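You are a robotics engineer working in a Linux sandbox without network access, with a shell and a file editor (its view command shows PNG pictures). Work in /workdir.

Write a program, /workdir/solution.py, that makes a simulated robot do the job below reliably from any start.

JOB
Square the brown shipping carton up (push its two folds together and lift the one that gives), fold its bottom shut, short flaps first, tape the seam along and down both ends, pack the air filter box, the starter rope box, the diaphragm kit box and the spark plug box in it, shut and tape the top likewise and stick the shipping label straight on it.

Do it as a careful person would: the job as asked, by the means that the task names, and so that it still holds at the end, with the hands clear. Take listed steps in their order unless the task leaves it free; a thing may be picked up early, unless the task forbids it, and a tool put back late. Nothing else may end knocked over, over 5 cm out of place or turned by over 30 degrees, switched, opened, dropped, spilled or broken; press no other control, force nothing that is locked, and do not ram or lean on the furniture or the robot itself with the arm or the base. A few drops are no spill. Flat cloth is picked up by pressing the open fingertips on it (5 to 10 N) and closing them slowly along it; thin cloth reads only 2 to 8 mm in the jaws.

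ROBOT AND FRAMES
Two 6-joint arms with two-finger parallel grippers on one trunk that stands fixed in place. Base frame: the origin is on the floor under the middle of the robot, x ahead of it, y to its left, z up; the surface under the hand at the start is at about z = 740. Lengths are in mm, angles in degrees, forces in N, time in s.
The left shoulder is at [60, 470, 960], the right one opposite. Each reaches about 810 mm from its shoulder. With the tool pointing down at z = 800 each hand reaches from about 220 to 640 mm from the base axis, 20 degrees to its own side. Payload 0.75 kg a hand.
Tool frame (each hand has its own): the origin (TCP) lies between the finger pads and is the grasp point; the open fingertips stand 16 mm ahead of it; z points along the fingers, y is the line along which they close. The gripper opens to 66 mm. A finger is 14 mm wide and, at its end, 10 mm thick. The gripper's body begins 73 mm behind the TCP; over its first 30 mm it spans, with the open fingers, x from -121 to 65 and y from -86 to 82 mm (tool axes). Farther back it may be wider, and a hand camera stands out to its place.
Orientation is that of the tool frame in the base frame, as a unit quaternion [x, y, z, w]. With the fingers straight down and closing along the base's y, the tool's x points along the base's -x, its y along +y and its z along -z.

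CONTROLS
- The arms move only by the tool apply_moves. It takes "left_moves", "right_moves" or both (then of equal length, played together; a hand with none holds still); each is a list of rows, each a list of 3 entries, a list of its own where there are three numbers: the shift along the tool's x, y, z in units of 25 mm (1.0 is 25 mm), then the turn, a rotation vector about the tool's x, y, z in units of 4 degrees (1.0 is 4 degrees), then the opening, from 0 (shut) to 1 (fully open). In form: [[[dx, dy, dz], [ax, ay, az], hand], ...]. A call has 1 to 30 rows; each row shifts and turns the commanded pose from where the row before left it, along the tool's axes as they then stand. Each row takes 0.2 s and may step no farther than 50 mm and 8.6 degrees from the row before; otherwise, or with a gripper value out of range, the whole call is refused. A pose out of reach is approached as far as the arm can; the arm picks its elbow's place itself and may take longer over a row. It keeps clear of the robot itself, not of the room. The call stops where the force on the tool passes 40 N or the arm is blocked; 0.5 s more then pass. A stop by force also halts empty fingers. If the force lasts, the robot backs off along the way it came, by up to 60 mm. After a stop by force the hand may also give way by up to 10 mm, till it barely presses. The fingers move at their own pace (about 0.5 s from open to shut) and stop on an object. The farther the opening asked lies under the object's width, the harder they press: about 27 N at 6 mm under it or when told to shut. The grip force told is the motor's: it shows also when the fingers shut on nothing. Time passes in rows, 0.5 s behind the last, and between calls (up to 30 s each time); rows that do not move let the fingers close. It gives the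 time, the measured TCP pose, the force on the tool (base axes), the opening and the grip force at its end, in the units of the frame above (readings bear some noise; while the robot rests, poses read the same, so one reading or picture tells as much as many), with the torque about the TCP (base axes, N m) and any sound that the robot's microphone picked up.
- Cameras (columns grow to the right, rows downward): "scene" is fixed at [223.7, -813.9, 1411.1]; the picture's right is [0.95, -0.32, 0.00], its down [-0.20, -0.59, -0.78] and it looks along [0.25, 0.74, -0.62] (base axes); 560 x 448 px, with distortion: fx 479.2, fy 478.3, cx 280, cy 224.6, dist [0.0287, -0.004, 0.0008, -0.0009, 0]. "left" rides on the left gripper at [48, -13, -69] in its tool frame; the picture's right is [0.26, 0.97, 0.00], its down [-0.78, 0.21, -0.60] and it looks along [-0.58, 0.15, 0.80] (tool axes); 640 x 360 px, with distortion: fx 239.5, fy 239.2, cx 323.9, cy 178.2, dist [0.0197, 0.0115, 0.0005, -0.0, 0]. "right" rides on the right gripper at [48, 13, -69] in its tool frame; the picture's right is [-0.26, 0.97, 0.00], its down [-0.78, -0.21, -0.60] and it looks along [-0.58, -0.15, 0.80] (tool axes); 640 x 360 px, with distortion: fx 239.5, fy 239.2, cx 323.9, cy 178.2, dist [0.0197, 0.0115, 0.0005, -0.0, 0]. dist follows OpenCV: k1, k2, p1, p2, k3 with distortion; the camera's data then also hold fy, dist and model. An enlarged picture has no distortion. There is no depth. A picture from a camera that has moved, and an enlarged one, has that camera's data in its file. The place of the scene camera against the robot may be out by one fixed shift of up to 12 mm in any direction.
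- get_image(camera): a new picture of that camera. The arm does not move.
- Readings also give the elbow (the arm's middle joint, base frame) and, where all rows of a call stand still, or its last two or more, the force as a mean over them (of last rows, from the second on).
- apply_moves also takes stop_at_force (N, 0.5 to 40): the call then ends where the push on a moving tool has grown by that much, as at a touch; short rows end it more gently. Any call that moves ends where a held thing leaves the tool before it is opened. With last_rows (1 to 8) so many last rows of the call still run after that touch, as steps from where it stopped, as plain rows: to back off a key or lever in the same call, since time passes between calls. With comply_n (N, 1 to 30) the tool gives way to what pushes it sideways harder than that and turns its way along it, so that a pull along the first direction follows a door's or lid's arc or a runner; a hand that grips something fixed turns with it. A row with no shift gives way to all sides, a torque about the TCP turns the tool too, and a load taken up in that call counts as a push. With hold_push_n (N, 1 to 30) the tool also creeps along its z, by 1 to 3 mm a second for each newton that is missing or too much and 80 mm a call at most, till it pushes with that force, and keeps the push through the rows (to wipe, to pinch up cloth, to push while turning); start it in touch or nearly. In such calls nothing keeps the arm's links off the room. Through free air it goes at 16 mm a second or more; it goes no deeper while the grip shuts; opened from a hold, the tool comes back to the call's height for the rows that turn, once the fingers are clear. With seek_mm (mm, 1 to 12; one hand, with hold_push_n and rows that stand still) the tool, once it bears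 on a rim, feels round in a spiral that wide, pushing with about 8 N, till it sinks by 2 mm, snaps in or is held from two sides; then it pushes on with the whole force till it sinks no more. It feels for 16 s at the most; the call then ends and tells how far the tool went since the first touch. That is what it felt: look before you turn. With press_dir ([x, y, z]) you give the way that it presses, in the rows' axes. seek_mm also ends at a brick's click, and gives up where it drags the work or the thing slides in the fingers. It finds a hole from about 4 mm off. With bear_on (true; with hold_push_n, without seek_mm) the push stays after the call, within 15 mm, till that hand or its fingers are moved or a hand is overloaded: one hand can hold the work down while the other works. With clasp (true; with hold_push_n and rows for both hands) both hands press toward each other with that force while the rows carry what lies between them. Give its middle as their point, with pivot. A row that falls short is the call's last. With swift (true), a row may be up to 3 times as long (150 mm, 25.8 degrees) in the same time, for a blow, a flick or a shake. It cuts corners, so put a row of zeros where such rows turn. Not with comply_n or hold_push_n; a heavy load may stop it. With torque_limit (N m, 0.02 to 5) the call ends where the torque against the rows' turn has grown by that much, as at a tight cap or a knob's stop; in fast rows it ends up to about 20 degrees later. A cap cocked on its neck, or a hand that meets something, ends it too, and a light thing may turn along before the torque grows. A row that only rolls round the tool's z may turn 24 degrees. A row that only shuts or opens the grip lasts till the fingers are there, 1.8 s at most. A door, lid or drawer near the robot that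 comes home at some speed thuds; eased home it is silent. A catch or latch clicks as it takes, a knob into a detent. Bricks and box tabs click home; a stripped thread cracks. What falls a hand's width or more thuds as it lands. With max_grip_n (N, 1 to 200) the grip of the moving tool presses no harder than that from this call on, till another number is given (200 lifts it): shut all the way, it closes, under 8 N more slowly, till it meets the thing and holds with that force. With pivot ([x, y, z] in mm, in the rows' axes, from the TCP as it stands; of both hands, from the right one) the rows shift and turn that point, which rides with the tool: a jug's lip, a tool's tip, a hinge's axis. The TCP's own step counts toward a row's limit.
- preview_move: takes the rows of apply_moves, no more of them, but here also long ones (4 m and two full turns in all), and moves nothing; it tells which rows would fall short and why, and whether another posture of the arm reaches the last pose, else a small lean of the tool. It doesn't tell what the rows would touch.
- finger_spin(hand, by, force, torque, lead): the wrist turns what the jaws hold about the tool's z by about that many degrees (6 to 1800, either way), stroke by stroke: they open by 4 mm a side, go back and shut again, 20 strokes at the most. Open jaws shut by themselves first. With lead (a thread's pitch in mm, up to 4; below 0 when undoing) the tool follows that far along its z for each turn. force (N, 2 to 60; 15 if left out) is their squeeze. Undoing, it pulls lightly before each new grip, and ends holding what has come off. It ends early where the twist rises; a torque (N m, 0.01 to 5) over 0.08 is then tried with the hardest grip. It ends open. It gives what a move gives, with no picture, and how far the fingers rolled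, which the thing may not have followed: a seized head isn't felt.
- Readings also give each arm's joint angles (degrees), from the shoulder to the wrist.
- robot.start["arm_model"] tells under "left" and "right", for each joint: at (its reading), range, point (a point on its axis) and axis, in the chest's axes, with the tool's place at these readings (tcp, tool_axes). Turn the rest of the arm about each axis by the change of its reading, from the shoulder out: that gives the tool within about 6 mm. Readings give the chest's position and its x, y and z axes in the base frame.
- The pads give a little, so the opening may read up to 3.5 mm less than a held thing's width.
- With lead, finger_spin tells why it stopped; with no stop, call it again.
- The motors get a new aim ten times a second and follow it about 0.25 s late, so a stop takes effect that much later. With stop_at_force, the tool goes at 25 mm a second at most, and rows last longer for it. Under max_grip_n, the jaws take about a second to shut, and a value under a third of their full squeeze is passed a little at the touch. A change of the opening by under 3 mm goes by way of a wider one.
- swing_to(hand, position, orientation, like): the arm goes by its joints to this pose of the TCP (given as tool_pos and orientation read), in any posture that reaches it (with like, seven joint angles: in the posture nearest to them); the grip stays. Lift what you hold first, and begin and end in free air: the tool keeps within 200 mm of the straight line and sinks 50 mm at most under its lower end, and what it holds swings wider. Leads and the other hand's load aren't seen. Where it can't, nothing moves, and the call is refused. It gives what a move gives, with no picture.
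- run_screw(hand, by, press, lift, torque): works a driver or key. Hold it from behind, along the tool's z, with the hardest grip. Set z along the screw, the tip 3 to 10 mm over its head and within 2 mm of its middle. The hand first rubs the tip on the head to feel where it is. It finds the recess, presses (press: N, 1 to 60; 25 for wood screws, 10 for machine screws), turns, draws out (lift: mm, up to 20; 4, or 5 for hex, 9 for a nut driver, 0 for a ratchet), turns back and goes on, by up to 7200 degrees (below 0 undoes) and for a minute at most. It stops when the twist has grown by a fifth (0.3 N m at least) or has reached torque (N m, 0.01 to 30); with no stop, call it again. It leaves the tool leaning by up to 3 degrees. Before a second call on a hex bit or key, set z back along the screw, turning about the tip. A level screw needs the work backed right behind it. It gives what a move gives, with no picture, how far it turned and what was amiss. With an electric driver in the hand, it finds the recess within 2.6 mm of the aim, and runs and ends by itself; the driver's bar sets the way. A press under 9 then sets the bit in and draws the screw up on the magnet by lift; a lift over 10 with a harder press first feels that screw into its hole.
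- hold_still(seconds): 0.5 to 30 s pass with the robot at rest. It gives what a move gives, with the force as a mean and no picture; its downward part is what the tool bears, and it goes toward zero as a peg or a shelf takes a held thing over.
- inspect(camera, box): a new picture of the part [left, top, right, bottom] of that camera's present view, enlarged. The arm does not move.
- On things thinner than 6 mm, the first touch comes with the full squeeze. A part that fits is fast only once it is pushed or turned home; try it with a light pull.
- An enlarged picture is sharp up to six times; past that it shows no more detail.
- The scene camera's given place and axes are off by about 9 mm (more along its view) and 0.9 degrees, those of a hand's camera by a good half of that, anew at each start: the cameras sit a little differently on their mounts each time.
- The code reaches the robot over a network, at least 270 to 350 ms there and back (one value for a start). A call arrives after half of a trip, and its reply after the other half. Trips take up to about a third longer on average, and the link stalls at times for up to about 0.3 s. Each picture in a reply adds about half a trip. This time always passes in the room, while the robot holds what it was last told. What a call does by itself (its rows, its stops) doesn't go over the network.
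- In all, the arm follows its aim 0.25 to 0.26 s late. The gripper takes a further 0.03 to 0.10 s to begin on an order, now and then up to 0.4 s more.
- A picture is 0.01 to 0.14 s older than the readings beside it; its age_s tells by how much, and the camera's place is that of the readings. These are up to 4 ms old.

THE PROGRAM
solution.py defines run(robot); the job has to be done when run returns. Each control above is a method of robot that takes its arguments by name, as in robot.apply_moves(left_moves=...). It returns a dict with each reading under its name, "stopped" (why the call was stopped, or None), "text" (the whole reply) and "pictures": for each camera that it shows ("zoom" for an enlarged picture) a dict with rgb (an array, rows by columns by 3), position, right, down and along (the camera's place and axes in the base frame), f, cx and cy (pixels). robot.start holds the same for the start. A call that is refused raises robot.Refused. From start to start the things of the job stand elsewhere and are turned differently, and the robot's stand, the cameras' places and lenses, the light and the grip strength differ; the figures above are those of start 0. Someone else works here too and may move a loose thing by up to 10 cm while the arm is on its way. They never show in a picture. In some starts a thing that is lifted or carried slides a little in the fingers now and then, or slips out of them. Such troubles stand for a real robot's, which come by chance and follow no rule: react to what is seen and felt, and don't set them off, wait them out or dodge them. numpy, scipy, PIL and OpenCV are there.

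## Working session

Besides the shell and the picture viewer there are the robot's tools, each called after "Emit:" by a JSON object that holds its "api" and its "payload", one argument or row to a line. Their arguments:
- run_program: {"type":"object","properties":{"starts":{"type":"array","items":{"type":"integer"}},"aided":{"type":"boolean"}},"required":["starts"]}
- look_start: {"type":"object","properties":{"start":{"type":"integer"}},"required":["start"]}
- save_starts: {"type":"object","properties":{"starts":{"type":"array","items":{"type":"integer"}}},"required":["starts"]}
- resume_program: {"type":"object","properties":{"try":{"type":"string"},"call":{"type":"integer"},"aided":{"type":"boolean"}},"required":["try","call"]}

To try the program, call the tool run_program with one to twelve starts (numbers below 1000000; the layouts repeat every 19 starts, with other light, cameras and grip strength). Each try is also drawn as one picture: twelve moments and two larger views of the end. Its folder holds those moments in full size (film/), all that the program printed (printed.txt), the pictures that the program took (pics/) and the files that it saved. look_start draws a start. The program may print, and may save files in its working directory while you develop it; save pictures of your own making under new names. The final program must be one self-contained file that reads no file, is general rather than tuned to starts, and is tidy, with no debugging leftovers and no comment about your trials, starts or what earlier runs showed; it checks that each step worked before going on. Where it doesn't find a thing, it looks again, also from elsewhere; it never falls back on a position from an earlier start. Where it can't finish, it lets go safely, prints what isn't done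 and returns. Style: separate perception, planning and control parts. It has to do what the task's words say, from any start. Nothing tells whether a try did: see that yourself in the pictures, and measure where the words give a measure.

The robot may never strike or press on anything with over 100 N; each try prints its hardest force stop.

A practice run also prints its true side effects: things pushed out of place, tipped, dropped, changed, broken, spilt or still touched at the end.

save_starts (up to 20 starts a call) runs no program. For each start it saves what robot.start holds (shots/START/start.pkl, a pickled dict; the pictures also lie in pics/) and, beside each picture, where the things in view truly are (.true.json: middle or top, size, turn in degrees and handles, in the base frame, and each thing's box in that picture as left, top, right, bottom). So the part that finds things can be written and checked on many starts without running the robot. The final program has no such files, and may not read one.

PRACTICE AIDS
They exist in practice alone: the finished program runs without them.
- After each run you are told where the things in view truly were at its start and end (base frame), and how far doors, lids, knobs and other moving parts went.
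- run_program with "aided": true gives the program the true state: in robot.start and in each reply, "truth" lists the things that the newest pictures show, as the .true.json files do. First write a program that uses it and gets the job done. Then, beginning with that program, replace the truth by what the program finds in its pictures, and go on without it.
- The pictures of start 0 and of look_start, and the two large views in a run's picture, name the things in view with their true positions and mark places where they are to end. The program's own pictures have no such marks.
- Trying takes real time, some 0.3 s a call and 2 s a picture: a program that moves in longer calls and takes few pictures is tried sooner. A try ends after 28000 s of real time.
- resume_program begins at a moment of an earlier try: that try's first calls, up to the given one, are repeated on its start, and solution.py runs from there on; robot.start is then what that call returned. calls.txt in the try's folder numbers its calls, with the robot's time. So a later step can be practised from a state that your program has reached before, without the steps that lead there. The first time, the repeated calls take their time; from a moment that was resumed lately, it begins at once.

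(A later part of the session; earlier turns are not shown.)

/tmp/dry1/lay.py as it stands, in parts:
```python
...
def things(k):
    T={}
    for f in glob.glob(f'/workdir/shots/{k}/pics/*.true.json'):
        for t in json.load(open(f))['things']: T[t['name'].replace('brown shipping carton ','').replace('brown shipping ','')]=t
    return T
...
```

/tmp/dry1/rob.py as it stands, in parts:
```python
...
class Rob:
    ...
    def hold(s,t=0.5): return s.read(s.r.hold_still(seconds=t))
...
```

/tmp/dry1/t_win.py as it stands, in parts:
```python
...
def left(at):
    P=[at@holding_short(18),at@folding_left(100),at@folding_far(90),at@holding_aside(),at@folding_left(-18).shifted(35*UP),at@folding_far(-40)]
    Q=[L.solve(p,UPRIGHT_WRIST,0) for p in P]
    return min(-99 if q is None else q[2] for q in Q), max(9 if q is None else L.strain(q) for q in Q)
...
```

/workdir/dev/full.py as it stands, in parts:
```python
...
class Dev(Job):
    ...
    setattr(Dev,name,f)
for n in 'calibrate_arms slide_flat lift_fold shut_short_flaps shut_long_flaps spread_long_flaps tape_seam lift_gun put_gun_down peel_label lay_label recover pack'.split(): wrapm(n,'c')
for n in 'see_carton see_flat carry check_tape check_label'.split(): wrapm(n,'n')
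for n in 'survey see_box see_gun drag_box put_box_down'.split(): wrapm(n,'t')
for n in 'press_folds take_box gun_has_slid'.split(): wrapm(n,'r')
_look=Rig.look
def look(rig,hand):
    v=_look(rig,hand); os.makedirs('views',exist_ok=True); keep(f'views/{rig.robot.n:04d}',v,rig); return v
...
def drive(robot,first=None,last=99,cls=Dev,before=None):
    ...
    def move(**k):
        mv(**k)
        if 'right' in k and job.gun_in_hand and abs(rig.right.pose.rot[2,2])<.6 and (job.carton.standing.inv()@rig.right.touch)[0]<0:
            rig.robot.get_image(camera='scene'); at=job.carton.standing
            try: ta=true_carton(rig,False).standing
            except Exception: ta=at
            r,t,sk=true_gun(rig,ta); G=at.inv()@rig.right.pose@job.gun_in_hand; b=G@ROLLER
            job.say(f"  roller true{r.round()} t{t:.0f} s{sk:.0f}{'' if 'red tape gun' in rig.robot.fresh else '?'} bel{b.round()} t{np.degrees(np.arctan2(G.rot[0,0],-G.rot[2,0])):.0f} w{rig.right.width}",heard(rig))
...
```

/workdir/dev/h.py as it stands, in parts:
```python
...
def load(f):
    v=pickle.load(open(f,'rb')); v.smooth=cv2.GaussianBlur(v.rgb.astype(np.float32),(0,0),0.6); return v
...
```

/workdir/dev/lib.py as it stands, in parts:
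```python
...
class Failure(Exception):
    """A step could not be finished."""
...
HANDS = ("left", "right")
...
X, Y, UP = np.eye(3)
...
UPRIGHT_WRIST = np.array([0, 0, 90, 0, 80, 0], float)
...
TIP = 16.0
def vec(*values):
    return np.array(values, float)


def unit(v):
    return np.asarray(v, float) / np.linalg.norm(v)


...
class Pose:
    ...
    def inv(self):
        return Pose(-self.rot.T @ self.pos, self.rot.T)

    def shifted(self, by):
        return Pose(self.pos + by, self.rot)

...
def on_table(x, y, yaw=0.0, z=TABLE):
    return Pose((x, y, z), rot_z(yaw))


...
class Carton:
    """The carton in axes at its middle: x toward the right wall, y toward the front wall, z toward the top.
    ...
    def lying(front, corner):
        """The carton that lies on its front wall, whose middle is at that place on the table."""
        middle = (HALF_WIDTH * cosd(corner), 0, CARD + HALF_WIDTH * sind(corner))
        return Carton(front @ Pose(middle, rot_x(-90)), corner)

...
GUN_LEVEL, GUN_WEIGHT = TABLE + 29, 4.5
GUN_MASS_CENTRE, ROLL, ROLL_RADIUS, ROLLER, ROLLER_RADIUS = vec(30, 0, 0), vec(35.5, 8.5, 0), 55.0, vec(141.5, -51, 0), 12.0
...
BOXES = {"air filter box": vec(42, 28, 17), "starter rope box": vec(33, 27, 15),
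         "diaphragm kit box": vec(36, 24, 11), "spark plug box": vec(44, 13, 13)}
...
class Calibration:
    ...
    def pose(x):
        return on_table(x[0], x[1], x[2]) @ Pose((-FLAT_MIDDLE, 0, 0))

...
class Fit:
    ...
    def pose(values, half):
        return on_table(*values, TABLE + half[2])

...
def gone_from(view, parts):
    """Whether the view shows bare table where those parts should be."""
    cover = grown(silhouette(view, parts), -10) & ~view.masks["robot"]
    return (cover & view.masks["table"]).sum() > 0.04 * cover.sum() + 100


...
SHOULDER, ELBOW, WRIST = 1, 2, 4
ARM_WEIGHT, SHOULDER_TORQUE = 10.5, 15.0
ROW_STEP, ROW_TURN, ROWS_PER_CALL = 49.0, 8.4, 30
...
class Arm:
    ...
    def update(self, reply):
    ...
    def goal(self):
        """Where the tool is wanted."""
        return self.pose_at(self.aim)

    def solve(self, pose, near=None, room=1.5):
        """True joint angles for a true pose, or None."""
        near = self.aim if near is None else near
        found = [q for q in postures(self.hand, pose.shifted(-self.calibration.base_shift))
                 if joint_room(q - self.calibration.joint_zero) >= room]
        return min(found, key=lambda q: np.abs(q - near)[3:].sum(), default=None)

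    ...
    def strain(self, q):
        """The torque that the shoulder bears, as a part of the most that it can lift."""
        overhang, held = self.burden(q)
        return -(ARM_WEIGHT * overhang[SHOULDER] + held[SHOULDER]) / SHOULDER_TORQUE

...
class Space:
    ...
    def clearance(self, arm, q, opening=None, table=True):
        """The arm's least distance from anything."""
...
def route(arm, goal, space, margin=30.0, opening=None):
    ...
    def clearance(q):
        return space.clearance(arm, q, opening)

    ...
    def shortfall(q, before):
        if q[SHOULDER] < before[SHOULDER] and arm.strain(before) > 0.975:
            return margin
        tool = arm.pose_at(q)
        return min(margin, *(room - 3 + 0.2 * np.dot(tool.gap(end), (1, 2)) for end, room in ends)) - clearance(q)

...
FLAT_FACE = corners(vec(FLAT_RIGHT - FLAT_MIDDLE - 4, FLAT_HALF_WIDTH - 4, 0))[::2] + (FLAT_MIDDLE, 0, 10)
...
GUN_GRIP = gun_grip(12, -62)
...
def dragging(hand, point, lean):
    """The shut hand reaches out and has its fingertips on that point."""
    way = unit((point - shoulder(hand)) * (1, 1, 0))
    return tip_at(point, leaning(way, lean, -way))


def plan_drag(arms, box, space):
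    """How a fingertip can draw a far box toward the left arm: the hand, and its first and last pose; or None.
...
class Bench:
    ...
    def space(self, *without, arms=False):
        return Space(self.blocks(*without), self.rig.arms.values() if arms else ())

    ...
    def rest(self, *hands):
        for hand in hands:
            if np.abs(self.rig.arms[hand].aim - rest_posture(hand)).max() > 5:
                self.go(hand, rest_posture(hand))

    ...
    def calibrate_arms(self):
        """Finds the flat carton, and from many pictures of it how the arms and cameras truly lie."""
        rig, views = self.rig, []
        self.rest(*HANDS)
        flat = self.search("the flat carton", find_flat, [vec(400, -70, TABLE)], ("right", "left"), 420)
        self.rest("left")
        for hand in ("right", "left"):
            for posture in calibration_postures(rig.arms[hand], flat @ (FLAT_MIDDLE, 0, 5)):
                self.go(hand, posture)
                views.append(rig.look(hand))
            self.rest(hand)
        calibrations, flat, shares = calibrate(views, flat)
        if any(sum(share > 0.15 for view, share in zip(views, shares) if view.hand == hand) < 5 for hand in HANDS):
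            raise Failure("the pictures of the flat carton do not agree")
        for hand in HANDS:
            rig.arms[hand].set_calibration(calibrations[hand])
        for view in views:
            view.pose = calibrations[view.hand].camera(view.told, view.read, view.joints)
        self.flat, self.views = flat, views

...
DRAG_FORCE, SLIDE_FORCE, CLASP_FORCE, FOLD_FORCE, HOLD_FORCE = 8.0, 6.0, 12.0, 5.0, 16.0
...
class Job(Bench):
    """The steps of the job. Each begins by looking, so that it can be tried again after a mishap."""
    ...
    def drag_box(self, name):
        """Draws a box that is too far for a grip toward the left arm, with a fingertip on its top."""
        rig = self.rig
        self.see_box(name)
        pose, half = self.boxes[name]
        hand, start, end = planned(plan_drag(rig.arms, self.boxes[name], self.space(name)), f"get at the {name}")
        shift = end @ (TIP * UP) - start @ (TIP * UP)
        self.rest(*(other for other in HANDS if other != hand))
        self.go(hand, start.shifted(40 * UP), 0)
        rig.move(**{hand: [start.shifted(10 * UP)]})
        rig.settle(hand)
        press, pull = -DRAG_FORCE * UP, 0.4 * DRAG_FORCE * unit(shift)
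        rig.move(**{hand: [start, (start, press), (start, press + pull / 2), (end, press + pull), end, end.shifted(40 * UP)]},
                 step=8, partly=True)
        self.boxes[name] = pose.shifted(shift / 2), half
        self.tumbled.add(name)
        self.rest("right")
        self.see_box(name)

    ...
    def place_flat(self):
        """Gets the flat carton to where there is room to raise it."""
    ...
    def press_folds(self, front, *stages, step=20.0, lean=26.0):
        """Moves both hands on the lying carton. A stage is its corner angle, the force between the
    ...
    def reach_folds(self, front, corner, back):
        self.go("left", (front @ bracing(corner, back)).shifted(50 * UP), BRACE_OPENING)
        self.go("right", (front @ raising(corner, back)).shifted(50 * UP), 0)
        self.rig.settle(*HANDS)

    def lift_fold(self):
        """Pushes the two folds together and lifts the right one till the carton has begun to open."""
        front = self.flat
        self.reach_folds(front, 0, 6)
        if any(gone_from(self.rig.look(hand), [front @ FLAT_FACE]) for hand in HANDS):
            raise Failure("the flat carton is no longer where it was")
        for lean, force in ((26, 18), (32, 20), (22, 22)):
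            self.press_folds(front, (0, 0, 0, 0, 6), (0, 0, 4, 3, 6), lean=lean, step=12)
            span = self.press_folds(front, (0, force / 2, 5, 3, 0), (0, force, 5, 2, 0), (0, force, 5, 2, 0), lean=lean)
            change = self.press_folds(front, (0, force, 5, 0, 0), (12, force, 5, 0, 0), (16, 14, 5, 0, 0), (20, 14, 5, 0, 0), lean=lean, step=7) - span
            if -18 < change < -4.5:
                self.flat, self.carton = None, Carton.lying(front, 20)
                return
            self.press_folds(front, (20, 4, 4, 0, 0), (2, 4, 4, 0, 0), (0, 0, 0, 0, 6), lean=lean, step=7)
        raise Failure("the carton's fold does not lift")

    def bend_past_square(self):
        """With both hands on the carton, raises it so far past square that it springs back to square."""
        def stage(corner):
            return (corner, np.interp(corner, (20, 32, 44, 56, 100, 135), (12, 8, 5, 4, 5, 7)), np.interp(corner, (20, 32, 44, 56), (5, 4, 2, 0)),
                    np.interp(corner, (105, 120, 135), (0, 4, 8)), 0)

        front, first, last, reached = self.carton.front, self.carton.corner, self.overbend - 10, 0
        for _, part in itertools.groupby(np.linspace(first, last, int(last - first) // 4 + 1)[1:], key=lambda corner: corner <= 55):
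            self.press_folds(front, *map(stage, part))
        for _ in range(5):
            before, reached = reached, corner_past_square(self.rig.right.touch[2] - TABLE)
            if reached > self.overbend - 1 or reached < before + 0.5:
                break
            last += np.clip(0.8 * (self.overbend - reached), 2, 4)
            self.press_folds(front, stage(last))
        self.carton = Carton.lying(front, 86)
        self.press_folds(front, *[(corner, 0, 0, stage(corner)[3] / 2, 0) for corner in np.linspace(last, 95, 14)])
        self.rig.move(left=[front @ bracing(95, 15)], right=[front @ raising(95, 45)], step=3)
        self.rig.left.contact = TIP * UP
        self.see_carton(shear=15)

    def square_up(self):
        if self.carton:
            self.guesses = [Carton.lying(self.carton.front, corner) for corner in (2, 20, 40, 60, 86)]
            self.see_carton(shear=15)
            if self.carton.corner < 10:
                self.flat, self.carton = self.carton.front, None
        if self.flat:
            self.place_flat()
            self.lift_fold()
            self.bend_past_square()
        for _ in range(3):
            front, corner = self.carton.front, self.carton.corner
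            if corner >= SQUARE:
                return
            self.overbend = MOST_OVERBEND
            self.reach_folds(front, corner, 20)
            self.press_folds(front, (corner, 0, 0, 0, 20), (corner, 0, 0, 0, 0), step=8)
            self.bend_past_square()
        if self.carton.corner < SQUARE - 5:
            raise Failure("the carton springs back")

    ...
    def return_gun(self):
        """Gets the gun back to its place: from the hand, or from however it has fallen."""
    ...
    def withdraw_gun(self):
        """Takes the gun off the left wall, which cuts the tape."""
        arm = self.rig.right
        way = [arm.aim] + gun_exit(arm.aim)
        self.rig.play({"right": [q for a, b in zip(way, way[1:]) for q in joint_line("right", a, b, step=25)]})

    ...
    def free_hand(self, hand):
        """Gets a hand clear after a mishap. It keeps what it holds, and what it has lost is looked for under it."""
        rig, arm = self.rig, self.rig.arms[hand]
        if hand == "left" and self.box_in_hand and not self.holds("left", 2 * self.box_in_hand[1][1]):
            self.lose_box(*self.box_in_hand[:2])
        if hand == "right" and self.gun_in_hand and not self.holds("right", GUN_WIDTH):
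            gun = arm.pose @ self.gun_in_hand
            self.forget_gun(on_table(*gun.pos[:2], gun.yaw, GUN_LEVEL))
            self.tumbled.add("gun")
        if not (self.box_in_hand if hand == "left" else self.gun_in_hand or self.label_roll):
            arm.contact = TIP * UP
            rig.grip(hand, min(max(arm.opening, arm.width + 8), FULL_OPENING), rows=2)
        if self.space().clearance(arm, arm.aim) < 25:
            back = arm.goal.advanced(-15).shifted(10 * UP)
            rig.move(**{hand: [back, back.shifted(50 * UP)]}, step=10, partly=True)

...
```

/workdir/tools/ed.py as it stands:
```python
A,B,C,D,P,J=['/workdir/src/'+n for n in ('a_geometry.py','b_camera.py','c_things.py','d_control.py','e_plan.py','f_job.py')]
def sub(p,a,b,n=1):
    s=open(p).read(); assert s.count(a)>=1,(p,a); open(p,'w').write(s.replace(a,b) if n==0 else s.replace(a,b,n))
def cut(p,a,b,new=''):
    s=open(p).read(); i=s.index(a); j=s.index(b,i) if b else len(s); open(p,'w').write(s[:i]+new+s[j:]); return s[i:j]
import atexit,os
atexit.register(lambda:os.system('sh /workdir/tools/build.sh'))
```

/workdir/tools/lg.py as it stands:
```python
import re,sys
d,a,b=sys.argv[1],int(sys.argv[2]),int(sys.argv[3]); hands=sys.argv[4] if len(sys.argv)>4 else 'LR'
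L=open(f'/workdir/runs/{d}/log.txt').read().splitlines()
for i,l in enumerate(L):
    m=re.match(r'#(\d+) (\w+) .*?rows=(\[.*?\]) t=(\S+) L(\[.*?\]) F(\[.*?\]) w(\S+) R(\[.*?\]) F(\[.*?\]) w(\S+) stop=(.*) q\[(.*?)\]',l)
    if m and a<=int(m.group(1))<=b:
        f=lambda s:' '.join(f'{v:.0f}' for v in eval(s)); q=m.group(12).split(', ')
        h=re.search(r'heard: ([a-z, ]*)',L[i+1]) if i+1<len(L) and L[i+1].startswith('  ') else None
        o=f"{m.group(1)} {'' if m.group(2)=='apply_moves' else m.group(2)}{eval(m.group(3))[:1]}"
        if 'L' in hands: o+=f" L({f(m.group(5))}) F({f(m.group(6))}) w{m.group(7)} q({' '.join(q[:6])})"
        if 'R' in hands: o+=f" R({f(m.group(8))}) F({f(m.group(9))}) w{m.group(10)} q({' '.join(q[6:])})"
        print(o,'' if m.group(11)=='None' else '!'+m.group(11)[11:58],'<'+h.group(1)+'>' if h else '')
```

View /workdir/runs/068_start28/film.png

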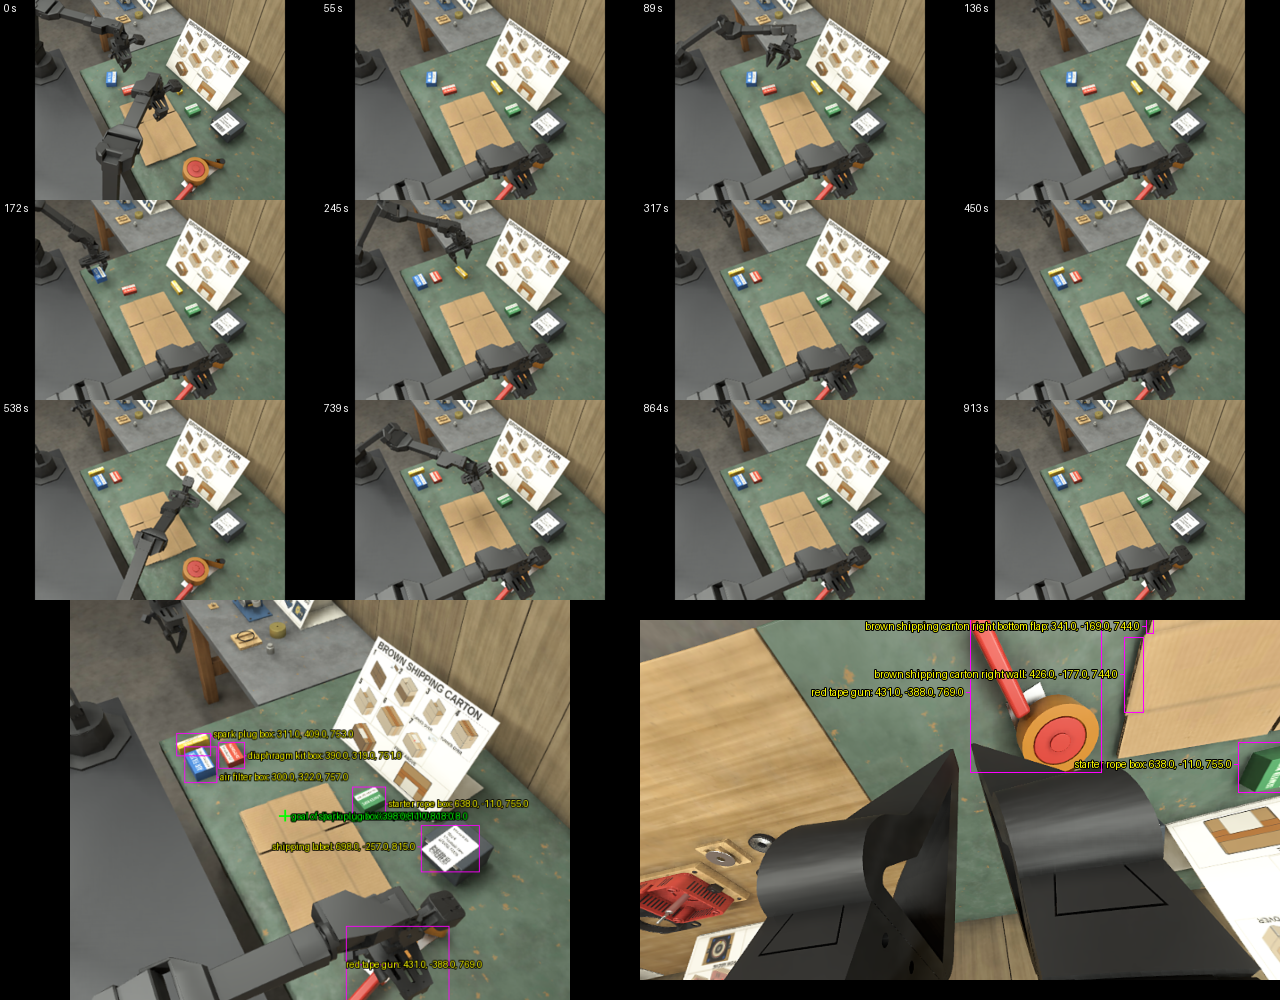

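```bash
cd /workdir; python3 tools/lg.py 068_start28 118 129 R; python3 tools/lg.py 068_start28 130 152 L; sed -n 20,30p runs/068_start28/notes.txt | cut -c1-200; cd dev; python3 - <<'E'
from lay import things
import numpy as np
for k in range(19):
    T=things(k); print(k,[ (n[:3],[int(v) for v in t['centre'][:2]],int(t['yaw']),int(np.hypot(t['centre'][0]-60,t['centre'][1]-470))) for n,t in T.items() if n.endswith('box') and np.hypot(t['centre'][0]-60,t['centre'][1]-470)>620], [int(v) for v in T.get('carton',{'centre':[0,0]})['centre'][:2]])
E
```

```text
118 [3] R(338 -478 1048) F(1 0 1) w66.1 q(-3 -16 109 2 86 -3)  
119 [20] R(338 -478 1048) F(0 -0 0) w66.1 q(-3 -16 109 2 86 -3)  
121 [23] R(338 -478 1048) F(1 -0 0) w66.1 q(-3 -16 109 2 86 -3)  
122 [16] R(638 -105 835) F(-9 -5 1) w0.0 q(32 57 48 1 43 -1)  
123 [2] R(640 -109 805) F(-2 -1 1) w0.0 q(32 59 48 1 40 -1)  
124 [1] R(638 -110 797) F(-0 -1 2) w0.0 q(32 60 49 2 38 -1)  
125 [1] R(635 -110 793) F(2 2 1) w0.0 q(32 60 50 1 39 -1)  
126 [26] R(614 8 820) F(5 4 -4) w0.0 q(41 62 48 0 18 0)  
127 [26] R(339 -481 1044) F(5 0 1) w0.0 q(-4 -15 109 2 86 -5)  
128 [16] R(337 -481 1044) F(3 -0 0) w0.0 q(-4 -15 109 2 86 -5)  
130 [10] L(583 51 918) F(3 -2 1) w66.0 q(31 60 27 29 71 56)  
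132 [26] L(344 480 1039) F(5 -1 1) w66.0 q(-2 -15 110 0 83 -1)  
133 [18] L(344 481 1039) F(4 -1 0) w66.0 q(-2 -15 110 -1 84 -1)  
134 [2] L(343 481 1039) F(4 -1 0) w66.0 q(-2 -15 110 -1 84 -1)  
135 [1] L(343 481 1039) F(3 -1 0) w66.0 q(-2 -15 110 -1 84 -1)  
136 [1] L(343 481 1039) F(3 -0 -0) w66.0 q(-2 -15 110 -1 84 -1)  
137 [1] L(343 481 1039) F(3 -0 -0) w66.0 q(-2 -15 110 -1 84 -1)  
138 [14] L(343 481 1038) F(2 -0 0) w66.0 q(-2 -15 110 -1 84 -1)  
139 [25] L(342 481 1038) F(2 -0 0) w66.0 q(-2 -15 110 -1 84 -1)  
140 [20] L(549 56 912) F(-9 8 -1) w66.0 q(41 56 29 -2 77 -13)  
142 [5] L(566 58 910) F(-2 2 2) w66.0 q(36 59 26 12 77 6)  
144 [23] L(343 480 1039) F(5 -0 1) w66.0 q(-2 -15 110 0 83 -1)  
145 [18] L(341 481 1038) F(4 -0 1) w66.0 q(-2 -16 111 0 84 -1)  
146 [2] L(340 481 1038) F(3 0 1) w66.0 q(-2 -16 111 0 84 -1)  
147 [1] L(340 481 1038) F(2 0 1) w66.0 q(-2 -16 111 0 84 -1)  
148 [1] L(340 481 1038) F(3 1 1) w66.0 q(-2 -16 111 0 84 -1)  
149 [14] L(340 481 1038) F(2 0 -0) w66.0 q(-2 -16 111 0 84 -1)  
150 [25] L(340 481 1038) F(1 -0 0) w66.0 q(-2 -16 111 0 84 -1)  
151 [20] L(548 56 913) F(-8 8 -1) w66.0 q(41 55 32 -2 76 -13)  
[118 t269 c34] put_box_down  sta[640 -85]-3(1,0,-0) air[300 320]90(0,-2,0) dia[390 320]90(0,1,1) spa[310 410]0(-1,1,1) gun 2,1,1 label 1,-2,1
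[118 t269 c34] take_box sta  False
[120 t274 c34] see_box sta sta[639 -85]-4(0,0,-1) air[300 320]90(0,-2,0) dia[390 320]90(0,1,1) spa[310 410]0(-1,1,1) gun 2,1,1 label 1,-2,1
[129 t305 c36] see_box sta sta[634 -10]1(0,0,-0) air[300 320]90(0,-2,0) dia[390 320]90(0,1,1) spa[310 410]0(-1,1,1) gun 2,1,1 label 1,-2,1
[129 t305 c36] drag_box sta sta[634 -10]1(0,0,-0) air[300 320]90(0,-2,0) dia[390 320]90(0,1,1) spa[310 410]0(-1,1,1) gun 2,1,1 label 1,-2,1
[129 t305 c36] take_box sta  False
[131 t309 c37] see_box sta sta[635 -10]1(1,0,-0) air[300 320]90(0,-2,0) dia[390 320]90(0,1,1) spa[310 410]0(-1,1,1) gun 2,1,1 label 1,-2,1
[141 t340 c39] see_box sta sta[635  -9]1(1,1,-0) air[300 320]90(0,-2,0) dia[390 320]90(0,1,1) spa[310 410]0(-1,1,1) gun 2,1,1 label 1,-2,1
[141 t340 c39] drag_box sta sta[635  -9]1(1,1,-0) air[300 320]90(0,-2,0) dia[390 320]90(0,1,1) spa[310 410]0(-1,1,1) gun 2,1,1 label 1,-2,1
[141 t340 c39] take_box sta  False
[143 t344 c40] see_box sta sta[635 -10]1(1,0,0) air[300 320]90(0,-2,0) dia[390 320]90(0,1,1) spa[310 410]0(-1,1,1) gun 2,1,1 label 1,-2,1
0 [('air', [629, -78], -34, 789)] [392, -119]
1 [('sta', [638, 90], -119, 691)] [422, 65]
2 [('dia', [619, 77], 90, 683)] [403, -22]
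3 [] [317, -72]
4 [('sta', [595, -95], 134, 778), ('spa', [634, 227], 100, 623)] [405, -45]
5 [('dia', [629, 203], 103, 628)] [456, 62]
6 [('dia', [604, -34], -61, 741)] [405, -45]
7 [('sta', [545, -1], -74, 676)] [342, -30]
8 [] [397, 66]
9 [('sta', [639, -85], 177, 802), ('spa', [650, 86], -91, 703)] [443, 7]
10 [] [0, 0]
11 [('dia', [668, 229], 139, 654)] [455, 105]
12 [('spa', [628, 107], -39, 674)] [433, 41]
13 [('dia', [670, 168], -117, 680)] [455, 55]
14 [('dia', [615, 103], -94, 665)] [405, 55]
15 [('sta', [584, 65], -19, 662)] [405, 55]
16 [('sta', [609, 53], -149, 689)] [426, -78]
17 [('dia', [569, 110], -71, 623), ('spa', [610, -111], -47, 800)] [421, -128]
18 [('sta', [669, 200], 125, 666)] [451, 21]
```

```bash
cd /workdir; python3 tools/lg.py 068_start28 133 139 R; cd dev; python3 - <<'E'
from h import *
d=pickle.load(open('../runs/068_start28/ck_s2.pkl','rb')); rig=d['rig']; job=Job(rig); vars(job).update(d['state']['job'])
print(job.flat.pos,job.flat.yaw,job.label.pos,job.label.yaw); print([(p.pos.round(),h.round()) for p,h in job.board][:14],len(job.board))
n='starter rope box'
for k in list(job.boxes):
    if k!=n: del job.boxes[k]
job.boxes[n]=(on_table(635,-10,1,755),BOXES[n])
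r=plan_drag(rig.arms,job.boxes[n],job.space(n)); print(r[0],r[1]@(TIP*UP),r[2]@(TIP*UP),np.degrees(np.arccos(-r[1].rot[2,2])),np.degrees(np.arccos(-r[2].rot[2,2])))
for hand in HANDS:
  arm=rig.arms[hand]
  for p in ((635,-10,770),(645,-25,770),(600,20,770),(600,-10,770),(570,30,770),(635,-50,750),(675,-10,750),(675,-85,750),(640,-125,750)):
    print(hand,p,[(l,None if (q:=arm.solve(dragging(hand,vec(*p),l),UPRIGHT_WRIST,3)) is None else (int(q[2]),int(q[4]),round(arm.strain(q),2),int(job.space(n).clearance(arm,q,0,table=False)))) for l in (20,33,45,55,65,75)])
E
```

```text
133 [18] R(642 -27 829) F(-8 -6 2) w0.0 q(37 62 45 1 24 -1)  
134 [2] R(645 -32 802) F(-8 -6 3) w0.0 q(37 65 44 1 21 -1)  
135 [1] R(643 -34 796) F(11 9 -5) w0.0 q(37 65 46 0 20 -1)  
136 [1] R(640 -36 794) F(11 9 -4) w0.0 q(37 64 47 2 20 -2)  
137 [1] R(641 -35 794) F(2 1 2) w0.0 q(37 64 47 2 19 -2)  
138 [14] R(619 -10 820) F(10 7 -4) w0.0 q(39 61 48 1 22 -1)  
139 [25] R(341 -476 1042) F(4 -0 2) w0.0 q(-3 -15 109 2 85 -4)  
[442.7   7.6 740. ] -95.0935480674369 [ 699.  -258.7  815. ] -81.10333371644585
[(array([790.,  90., 740.]), array([100., 240.,  60.])), (array([815.,  90., 740.]), array([100., 240., 130.])), (array([850.,  90., 740.]), array([100., 240., 280.]))] 3
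right [645.6 -22.6 770. ] [626.3   0.3 770. ] 49.0 49.0
left (635, -10, 770) [(20, None), (33, None), (45, None), (55, None), (65, None), (75, None)]
left (645, -25, 770) [(20, None), (33, None), (45, None), (55, None), (65, None), (75, None)]
left (600, 20, 770) [(20, None), (33, (40, 41, np.float64(0.92), 27)), (45, (59, 16, np.float64(0.89), 27)), (55, (68, -1, np.float64(0.87), 10)), (65, (74, -17, np.float64(0.85), -4)), (75, (75, -32, np.float64(0.85), 5))]
left (600, -10, 770) [(20, None), (33, None), (45, (49, 21, np.float64(0.91), 27)), (55, (60, 3, np.float64(0.89), 10)), (65, (66, -13, np.float64(0.88), -4)), (75, (68, -28, np.float64(0.87), 5))]
left (570, 30, 770) [(20, None), (33, (57, 32, np.float64(0.87), 16)), (45, (71, 10, np.float64(0.84), 15)), (55, (79, -6, np.float64(0.83), 10)), (65, (83, -23, np.float64(0.81), -4)), (75, (85, -38, np.float64(0.81), 5))]
left (635, -50, 750) [(20, None), (33, None), (45, None), (55, None), (65, None), (75, None)]
left (675, -10, 750) [(20, None), (33, None), (45, None), (55, None), (65, None), (75, None)]
left (675, -85, 750) [(20, None), (33, None), (45, None), (55, None), (65, None), (75, None)]
left (640, -125, 750) [(20, None), (33, None), (45, None), (55, None), (65, None), (75, None)]
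right (635, -10, 770) [(20, None), (33, None), (45, None), (55, (53, 6, np.float64(0.91), 10)), (65, (60, -10, np.float64(0.9), -4)), (75, None)]
right (645, -25, 770) [(20, None), (33, None), (45, None), (55, (54, 6, np.float64(0.91), 10)), (65, (61, -10, np.float64(0.9), -4)), (75, None)]
right (600, 20, 770) [(20, None), (33, None), (45, (45, 24, np.float64(0.92), 27)), (55, (57, 5, np.float64(0.9), 10)), (65, (63, -11, np.float64(0.89), -4)), (75, (65, -26, np.float64(0.88), 5))]
right (600, -10, 770) [(20, None), (33, None), (45, (56, 18, np.float64(0.9), 27)), (55, (66, 0, np.float64(0.88), 10)), (65, (71, -16, np.float64(0.86), -4)), (75, (73, -31, np.float64(0.86), 5))]
right (570, 30, 770) [(20, None), (33, None), (45, (54, 19, np.float64(0.9), 16)), (55, (64, 1, np.float64(0.88), 10)), (65, (69, -15, np.float64(0.87), -4)), (75, (71, -30, np.float64(0.86), 5))]
right (635, -50, 750) [(20, None), (33, None), (45, (54, 17, np.float64(0.9), 9)), (55, (63, 0, np.float64(0.88), -2)), (65, (68, -16, np.float64(0.87), 3)), (75, (70, -31, np.float64(0.86), -6))]
right (675, -10, 750) [(20, None), (33, None), (45, None), (55, None), (65, None), (75, None)]
right (675, -85, 750) [(20, None), (33, None), (45, (46, 21, np.float64(0.92), 8)), (55, (57, 2, np.float64(0.9), 7)), (65, (63, -13, np.float64(0.89), 3)), (75, None)]
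right (640, -125, 750) [(20, None), (33, (56, 31, np.float64(0.88), 11)), (45, (70, 8, np.float64(0.85), 9)), (55, (77, -8, np.float64(0.83), -2)), (65, (81, -24, np.float64(0.82), 3)), (75, (82, -39, np.float64(0.81), -6))]
```

```bash
cd /workdir; PYTHONPATH=tools python3 - <<'E'
from ed import *
cut(J,'        press, pull = -DRAG_FORCE * UP, 0.4','        self.boxes[name] = pose.shifted(shift / 2)','''        press, way = -DRAG_FORCE * UP, unit(shift)
        rig.move(**{hand: [start, (start, press), (start, press + 2 * way), (end, press + 4 * way)]}, step=8, partly=True)
        for pull in (6, 8, 10):
            if (end.pos - rig.arms[hand].pose.pos) @ way < 8:
                break
            rig.move(**{hand: [(end, press + (pull - 1) * way), (end, press + pull * way)]}, partly=True)
        rig.move(**{hand: [(end, press + 2 * way), (end, press), end, end.shifted(40 * UP)]}, step=8, partly=True)
''')
cut(J,'    def lift_fold(self):','    def bend_past_square','''    def lift_fold(self, lean, force):
        """Pushes the two folds together and lifts the right one. True if the carton has begun to open."""
        front = self.flat
        self.reach_folds(front, 0, 6)
        if any(gone_from(self.rig.look(hand), [front @ FLAT_FACE]) for hand in HANDS):
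            return False
        self.press_folds(front, (0, 0, 0, 0, 6), (0, 0, 3, 7, 6), (0, 0, 3, 7, 6), lean=lean, step=12)
        span = self.press_folds(front, *((0, part * force, 3, 3, 0) for part in (0.25, 0.5, 0.75, 1, 1)), lean=lean)
        change = self.press_folds(front, (0, force, 3, 0, 0), (12, force, 4, 0, 0), (16, 14, 5, 0, 0), (20, 14, 5, 0, 0), lean=lean, step=7) - span
        if -18 < change < -4.5:
            self.flat, self.carton = None, Carton.lying(front, 20)
            return True
        self.press_folds(front, (20, 4, 2, 0, 0), (6, 0, 0, 0, 12), lean=lean, step=7)
        self.rig.left.contact = TIP * UP
        self.rig.move(**{hand: [arm.goal.shifted(60 * UP)] for hand, arm in self.rig.arms.items()}, partly=True)
        return False

''')
sub(J,'''            self.place_flat()
            self.lift_fold()
            self.bend_past_square()
''','''            for lean, force in ((26, 16), (32, 18), (22, 20)):
                self.place_flat()
                if self.lift_fold(lean, force):
                    break
            else:
                raise Failure("the carton's fold does not lift")
            self.bend_past_square()
''')
sub(J,'''        if self.space().clearance(arm, arm.aim) < 25:
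''','''        if self.space().clearance(arm, arm.aim) < 25 and arm.strain(arm.aim) < MOST_STRAIN:
''')
sub(J,'''        self.rest("left")
        self.return_gun()
        self.rest("right")
''','''        self.rest("left")
        if self.gun_in_hand and self.rig.right.strain(self.rig.right.aim) >= MOST_STRAIN:
            self.withdraw_gun()
        self.return_gun()
        self.rest("right")
''')
sub(D,'ARM_WEIGHT, SHOULDER_TORQUE = 10.5, 15.0','ARM_WEIGHT, SHOULDER_TORQUE, MOST_STRAIN = 10.5, 15.0, 0.975')
sub(P,'arm.strain(before) > 0.975','arm.strain(before) > MOST_STRAIN')
E
cd dev; sed -i "s/for n in 'calibrate_arms slide_flat lift_fold /for n in 'calibrate_arms slide_flat /; s/for n in 'press_folds take_box gun_has_slid'/for n in 'press_folds lift_fold take_box gun_has_slid'/" full.py; python3 - <<'E'
from h import *
d=pickle.load(open('../runs/068_start23/ck_s4.pkl','rb')); arm=d['rig'].right; hold=GUN_GRIP.inv(); arm.weight=(hold@GUN_MASS_CENTRE,GUN_WEIGHT)
for q in ([52,10,108,-144,50,-31],[70,28,81,-123,51,-76],[71,35,84,-127,57,-70],[80,51,49,-109,49,-117],[81,62,52,-117,52,-108],[82,62,58,-117,52,-108],[35,15,95,-110,70,-110]): print(q,arm.strain(np.array(q,float)))
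E
cd ..; cat > solution.py <<'E'
import sys; sys.path.insert(0,'/workdir/dev')
from full import *
def run(robot): drive(robot,cls=Probe,last=4)
E
```

```text
[52, 10, 108, -144, 50, -31] 0.753268335050731
[70, 28, 81, -123, 51, -76] 0.9218961798153542
[71, 35, 84, -127, 57, -70] 0.9432800997725184
[80, 51, 49, -109, 49, -117] 1.082460619852904
[81, 62, 52, -117, 52, -108] 1.0977794802986454
[82, 62, 58, -117, 52, -108] 1.0760229256748566
[35, 15, 95, -110, 70, -110] 0.7422916778276305
```

Emit:
{"api": "run_program", "payload": {
  "starts": [23,28,19,22],
  "aided": true
}}

```text
start 23: the simulator could not run this start; take another

start 28: the simulator could not run this start; take another

start 19: the simulator could not run this start; take another

start 22: the simulator could not run this start; take another
```

```bash
cd /workdir; df -h . /tmp | cat; free -m; ls runs | tail -6; du -sh runs; ps aux --sort=-rss | head -8 | cut -c1-160; python3 -c "
import sys; sys.path.insert(0,'/workdir/dev'); import full; print('import ok')"; ls runs/070* 2>/dev/null | head -30
```

```text
Filesystem      Size  Used Avail Use% Mounted on
/dev/vda        252G  4.8G   77G   6% /
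/dev/vda        252G  4.8G   77G   6% /
               total        used        free      shared  buff/cache   available
Mem:            3987         349        3546          13         316        3637
Swap:              0           0           0
068_start28
069_start23
070_start19
070_start22
070_start23
070_start28
3.3G	runs
USER       PID %CPU %MEM    VSZ   RSS TTY      STAT START   TIME COMMAND
root         1  0.2  0.3  64104 12700 ?        S<Ll 16:17   0:45 /process_api --firecracker-init --addr 0.0.0.0:2024 --max-ws-buffer-size 32768 --block-local-co
agent      891  0.0  0.1   6084  5096 ?        Ss   16:18   0:00 bash /dev/fd/3
agent     5809  7.6  0.1   7112  4196 ?        R    22:05   0:00 ps aux --sort=-rss
agent     5799  0.0  0.0   6084  3396 ?        S    22:05   0:00 bash /dev/fd/3
agent     5811  0.0  0.0   7696  3392 ?        S    22:05   0:00 cut -c1-160
agent     5810  0.0  0.0   7696  3224 ?        S    22:05   0:00 head -8
import ok
runs/070_start19:
log.txt
notes.txt
pics
printed.txt
solution.py
views

runs/070_start22:
log.txt
notes.txt
pics
printed.txt
solution.py
views

runs/070_start23:
log.txt
notes.txt
pics
printed.txt
solution.py
views

runs/070_start28:
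log.txt
notes.txt
pics
printed.txt
solution.py
```

```bash
cd /workdir; for k in 23 28 19 22; do echo == $k; wc -l runs/070_start$k/log.txt; tail -2 runs/070_start$k/log.txt | cut -c1-250; tail -3 runs/070_start$k/notes.txt | cut -c1-200; cat runs/070_start$k/printed.txt | tail -5 | cut -c1-300; ls -la --time-style=full-iso runs/070_start$k/log.txt; done
```

```text
== 23
6 runs/070_start23/log.txt
#5 apply_moves {} rows=[11] t=12.3 L[337.6, 483.6, 1041.6] F[3.0, 0.2, 1.5] w66.0 R[257.1, -99.0, 960.4] F[-0.8, -6.1, 0.3] w65.9 stop=None q[-4, -15, 110, 1, 85, -4, 80, 38, 72, -45, 112, -29] g0.0,0.1
#6 get_image {'camera': 'right'}
[0 t0 c1] == 0 calibrating the arms
-rw-r--r-- 1 agent agent 868 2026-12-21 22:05:28.624028311 +0000 runs/070_start23/log.txt
== 28
6 runs/070_start28/log.txt
#5 apply_moves {} rows=[12] t=13.0 L[335.4, 479.7, 1043.6] F[3.1, 0.8, 1.2] w66.1 R[276.7, -41.7, 963.1] F[-1.8, -9.8, -0.9] w66.1 stop=None q[-3, -16, 110, 1, 85, -3, 80, 50, 48, -51, 117, -41] g0.0,0.1
#6 get_image {'camera': 'right'}
[0 t0 c1] == 0 calibrating the arms
-rw-r--r-- 1 agent agent 872 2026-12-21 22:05:28.312028311 +0000 runs/070_start28/log.txt
== 19
5 runs/070_start19/log.txt
#4 get_image {'camera': 'right'}
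#5 apply_moves {} rows=[11] t=12.9 L[339.8, 481.3, 1039.6] F[2.6, 1.2, 0.5] w65.9 R[283.4, -132.2, 960.3] F[-0.9, -6.9, -0.1] w65.6 stop=None q[-3, -15, 110, 1, 84, -3, 75, 35, 77, -44, 111, -27] g0.1,0.1
[0 t0 c1] == 0 calibrating the arms
-rw-r--r-- 1 agent agent 835 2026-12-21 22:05:26.436028311 +0000 runs/070_start19/log.txt
== 22
5 runs/070_start22/log.txt
#4 get_image {'camera': 'right'}
#5 apply_moves {} rows=[12] t=13.3 L[339.4, 477.6, 1042.8] F[2.4, 0.9, 1.2] w65.9 R[138.9, -140.6, 958.0] F[-0.4, -1.7, 0.7] w66.2 stop=None q[-2, -15, 110, 1, 85, -2, 97, 26, 93, -38, 109, -18] g0.0,0.1
[0 t0 c1] == 0 calibrating the arms
-rw-r--r-- 1 agent agent 842 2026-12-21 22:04:58.256028311 +0000 runs/070_start22/log.txt
```

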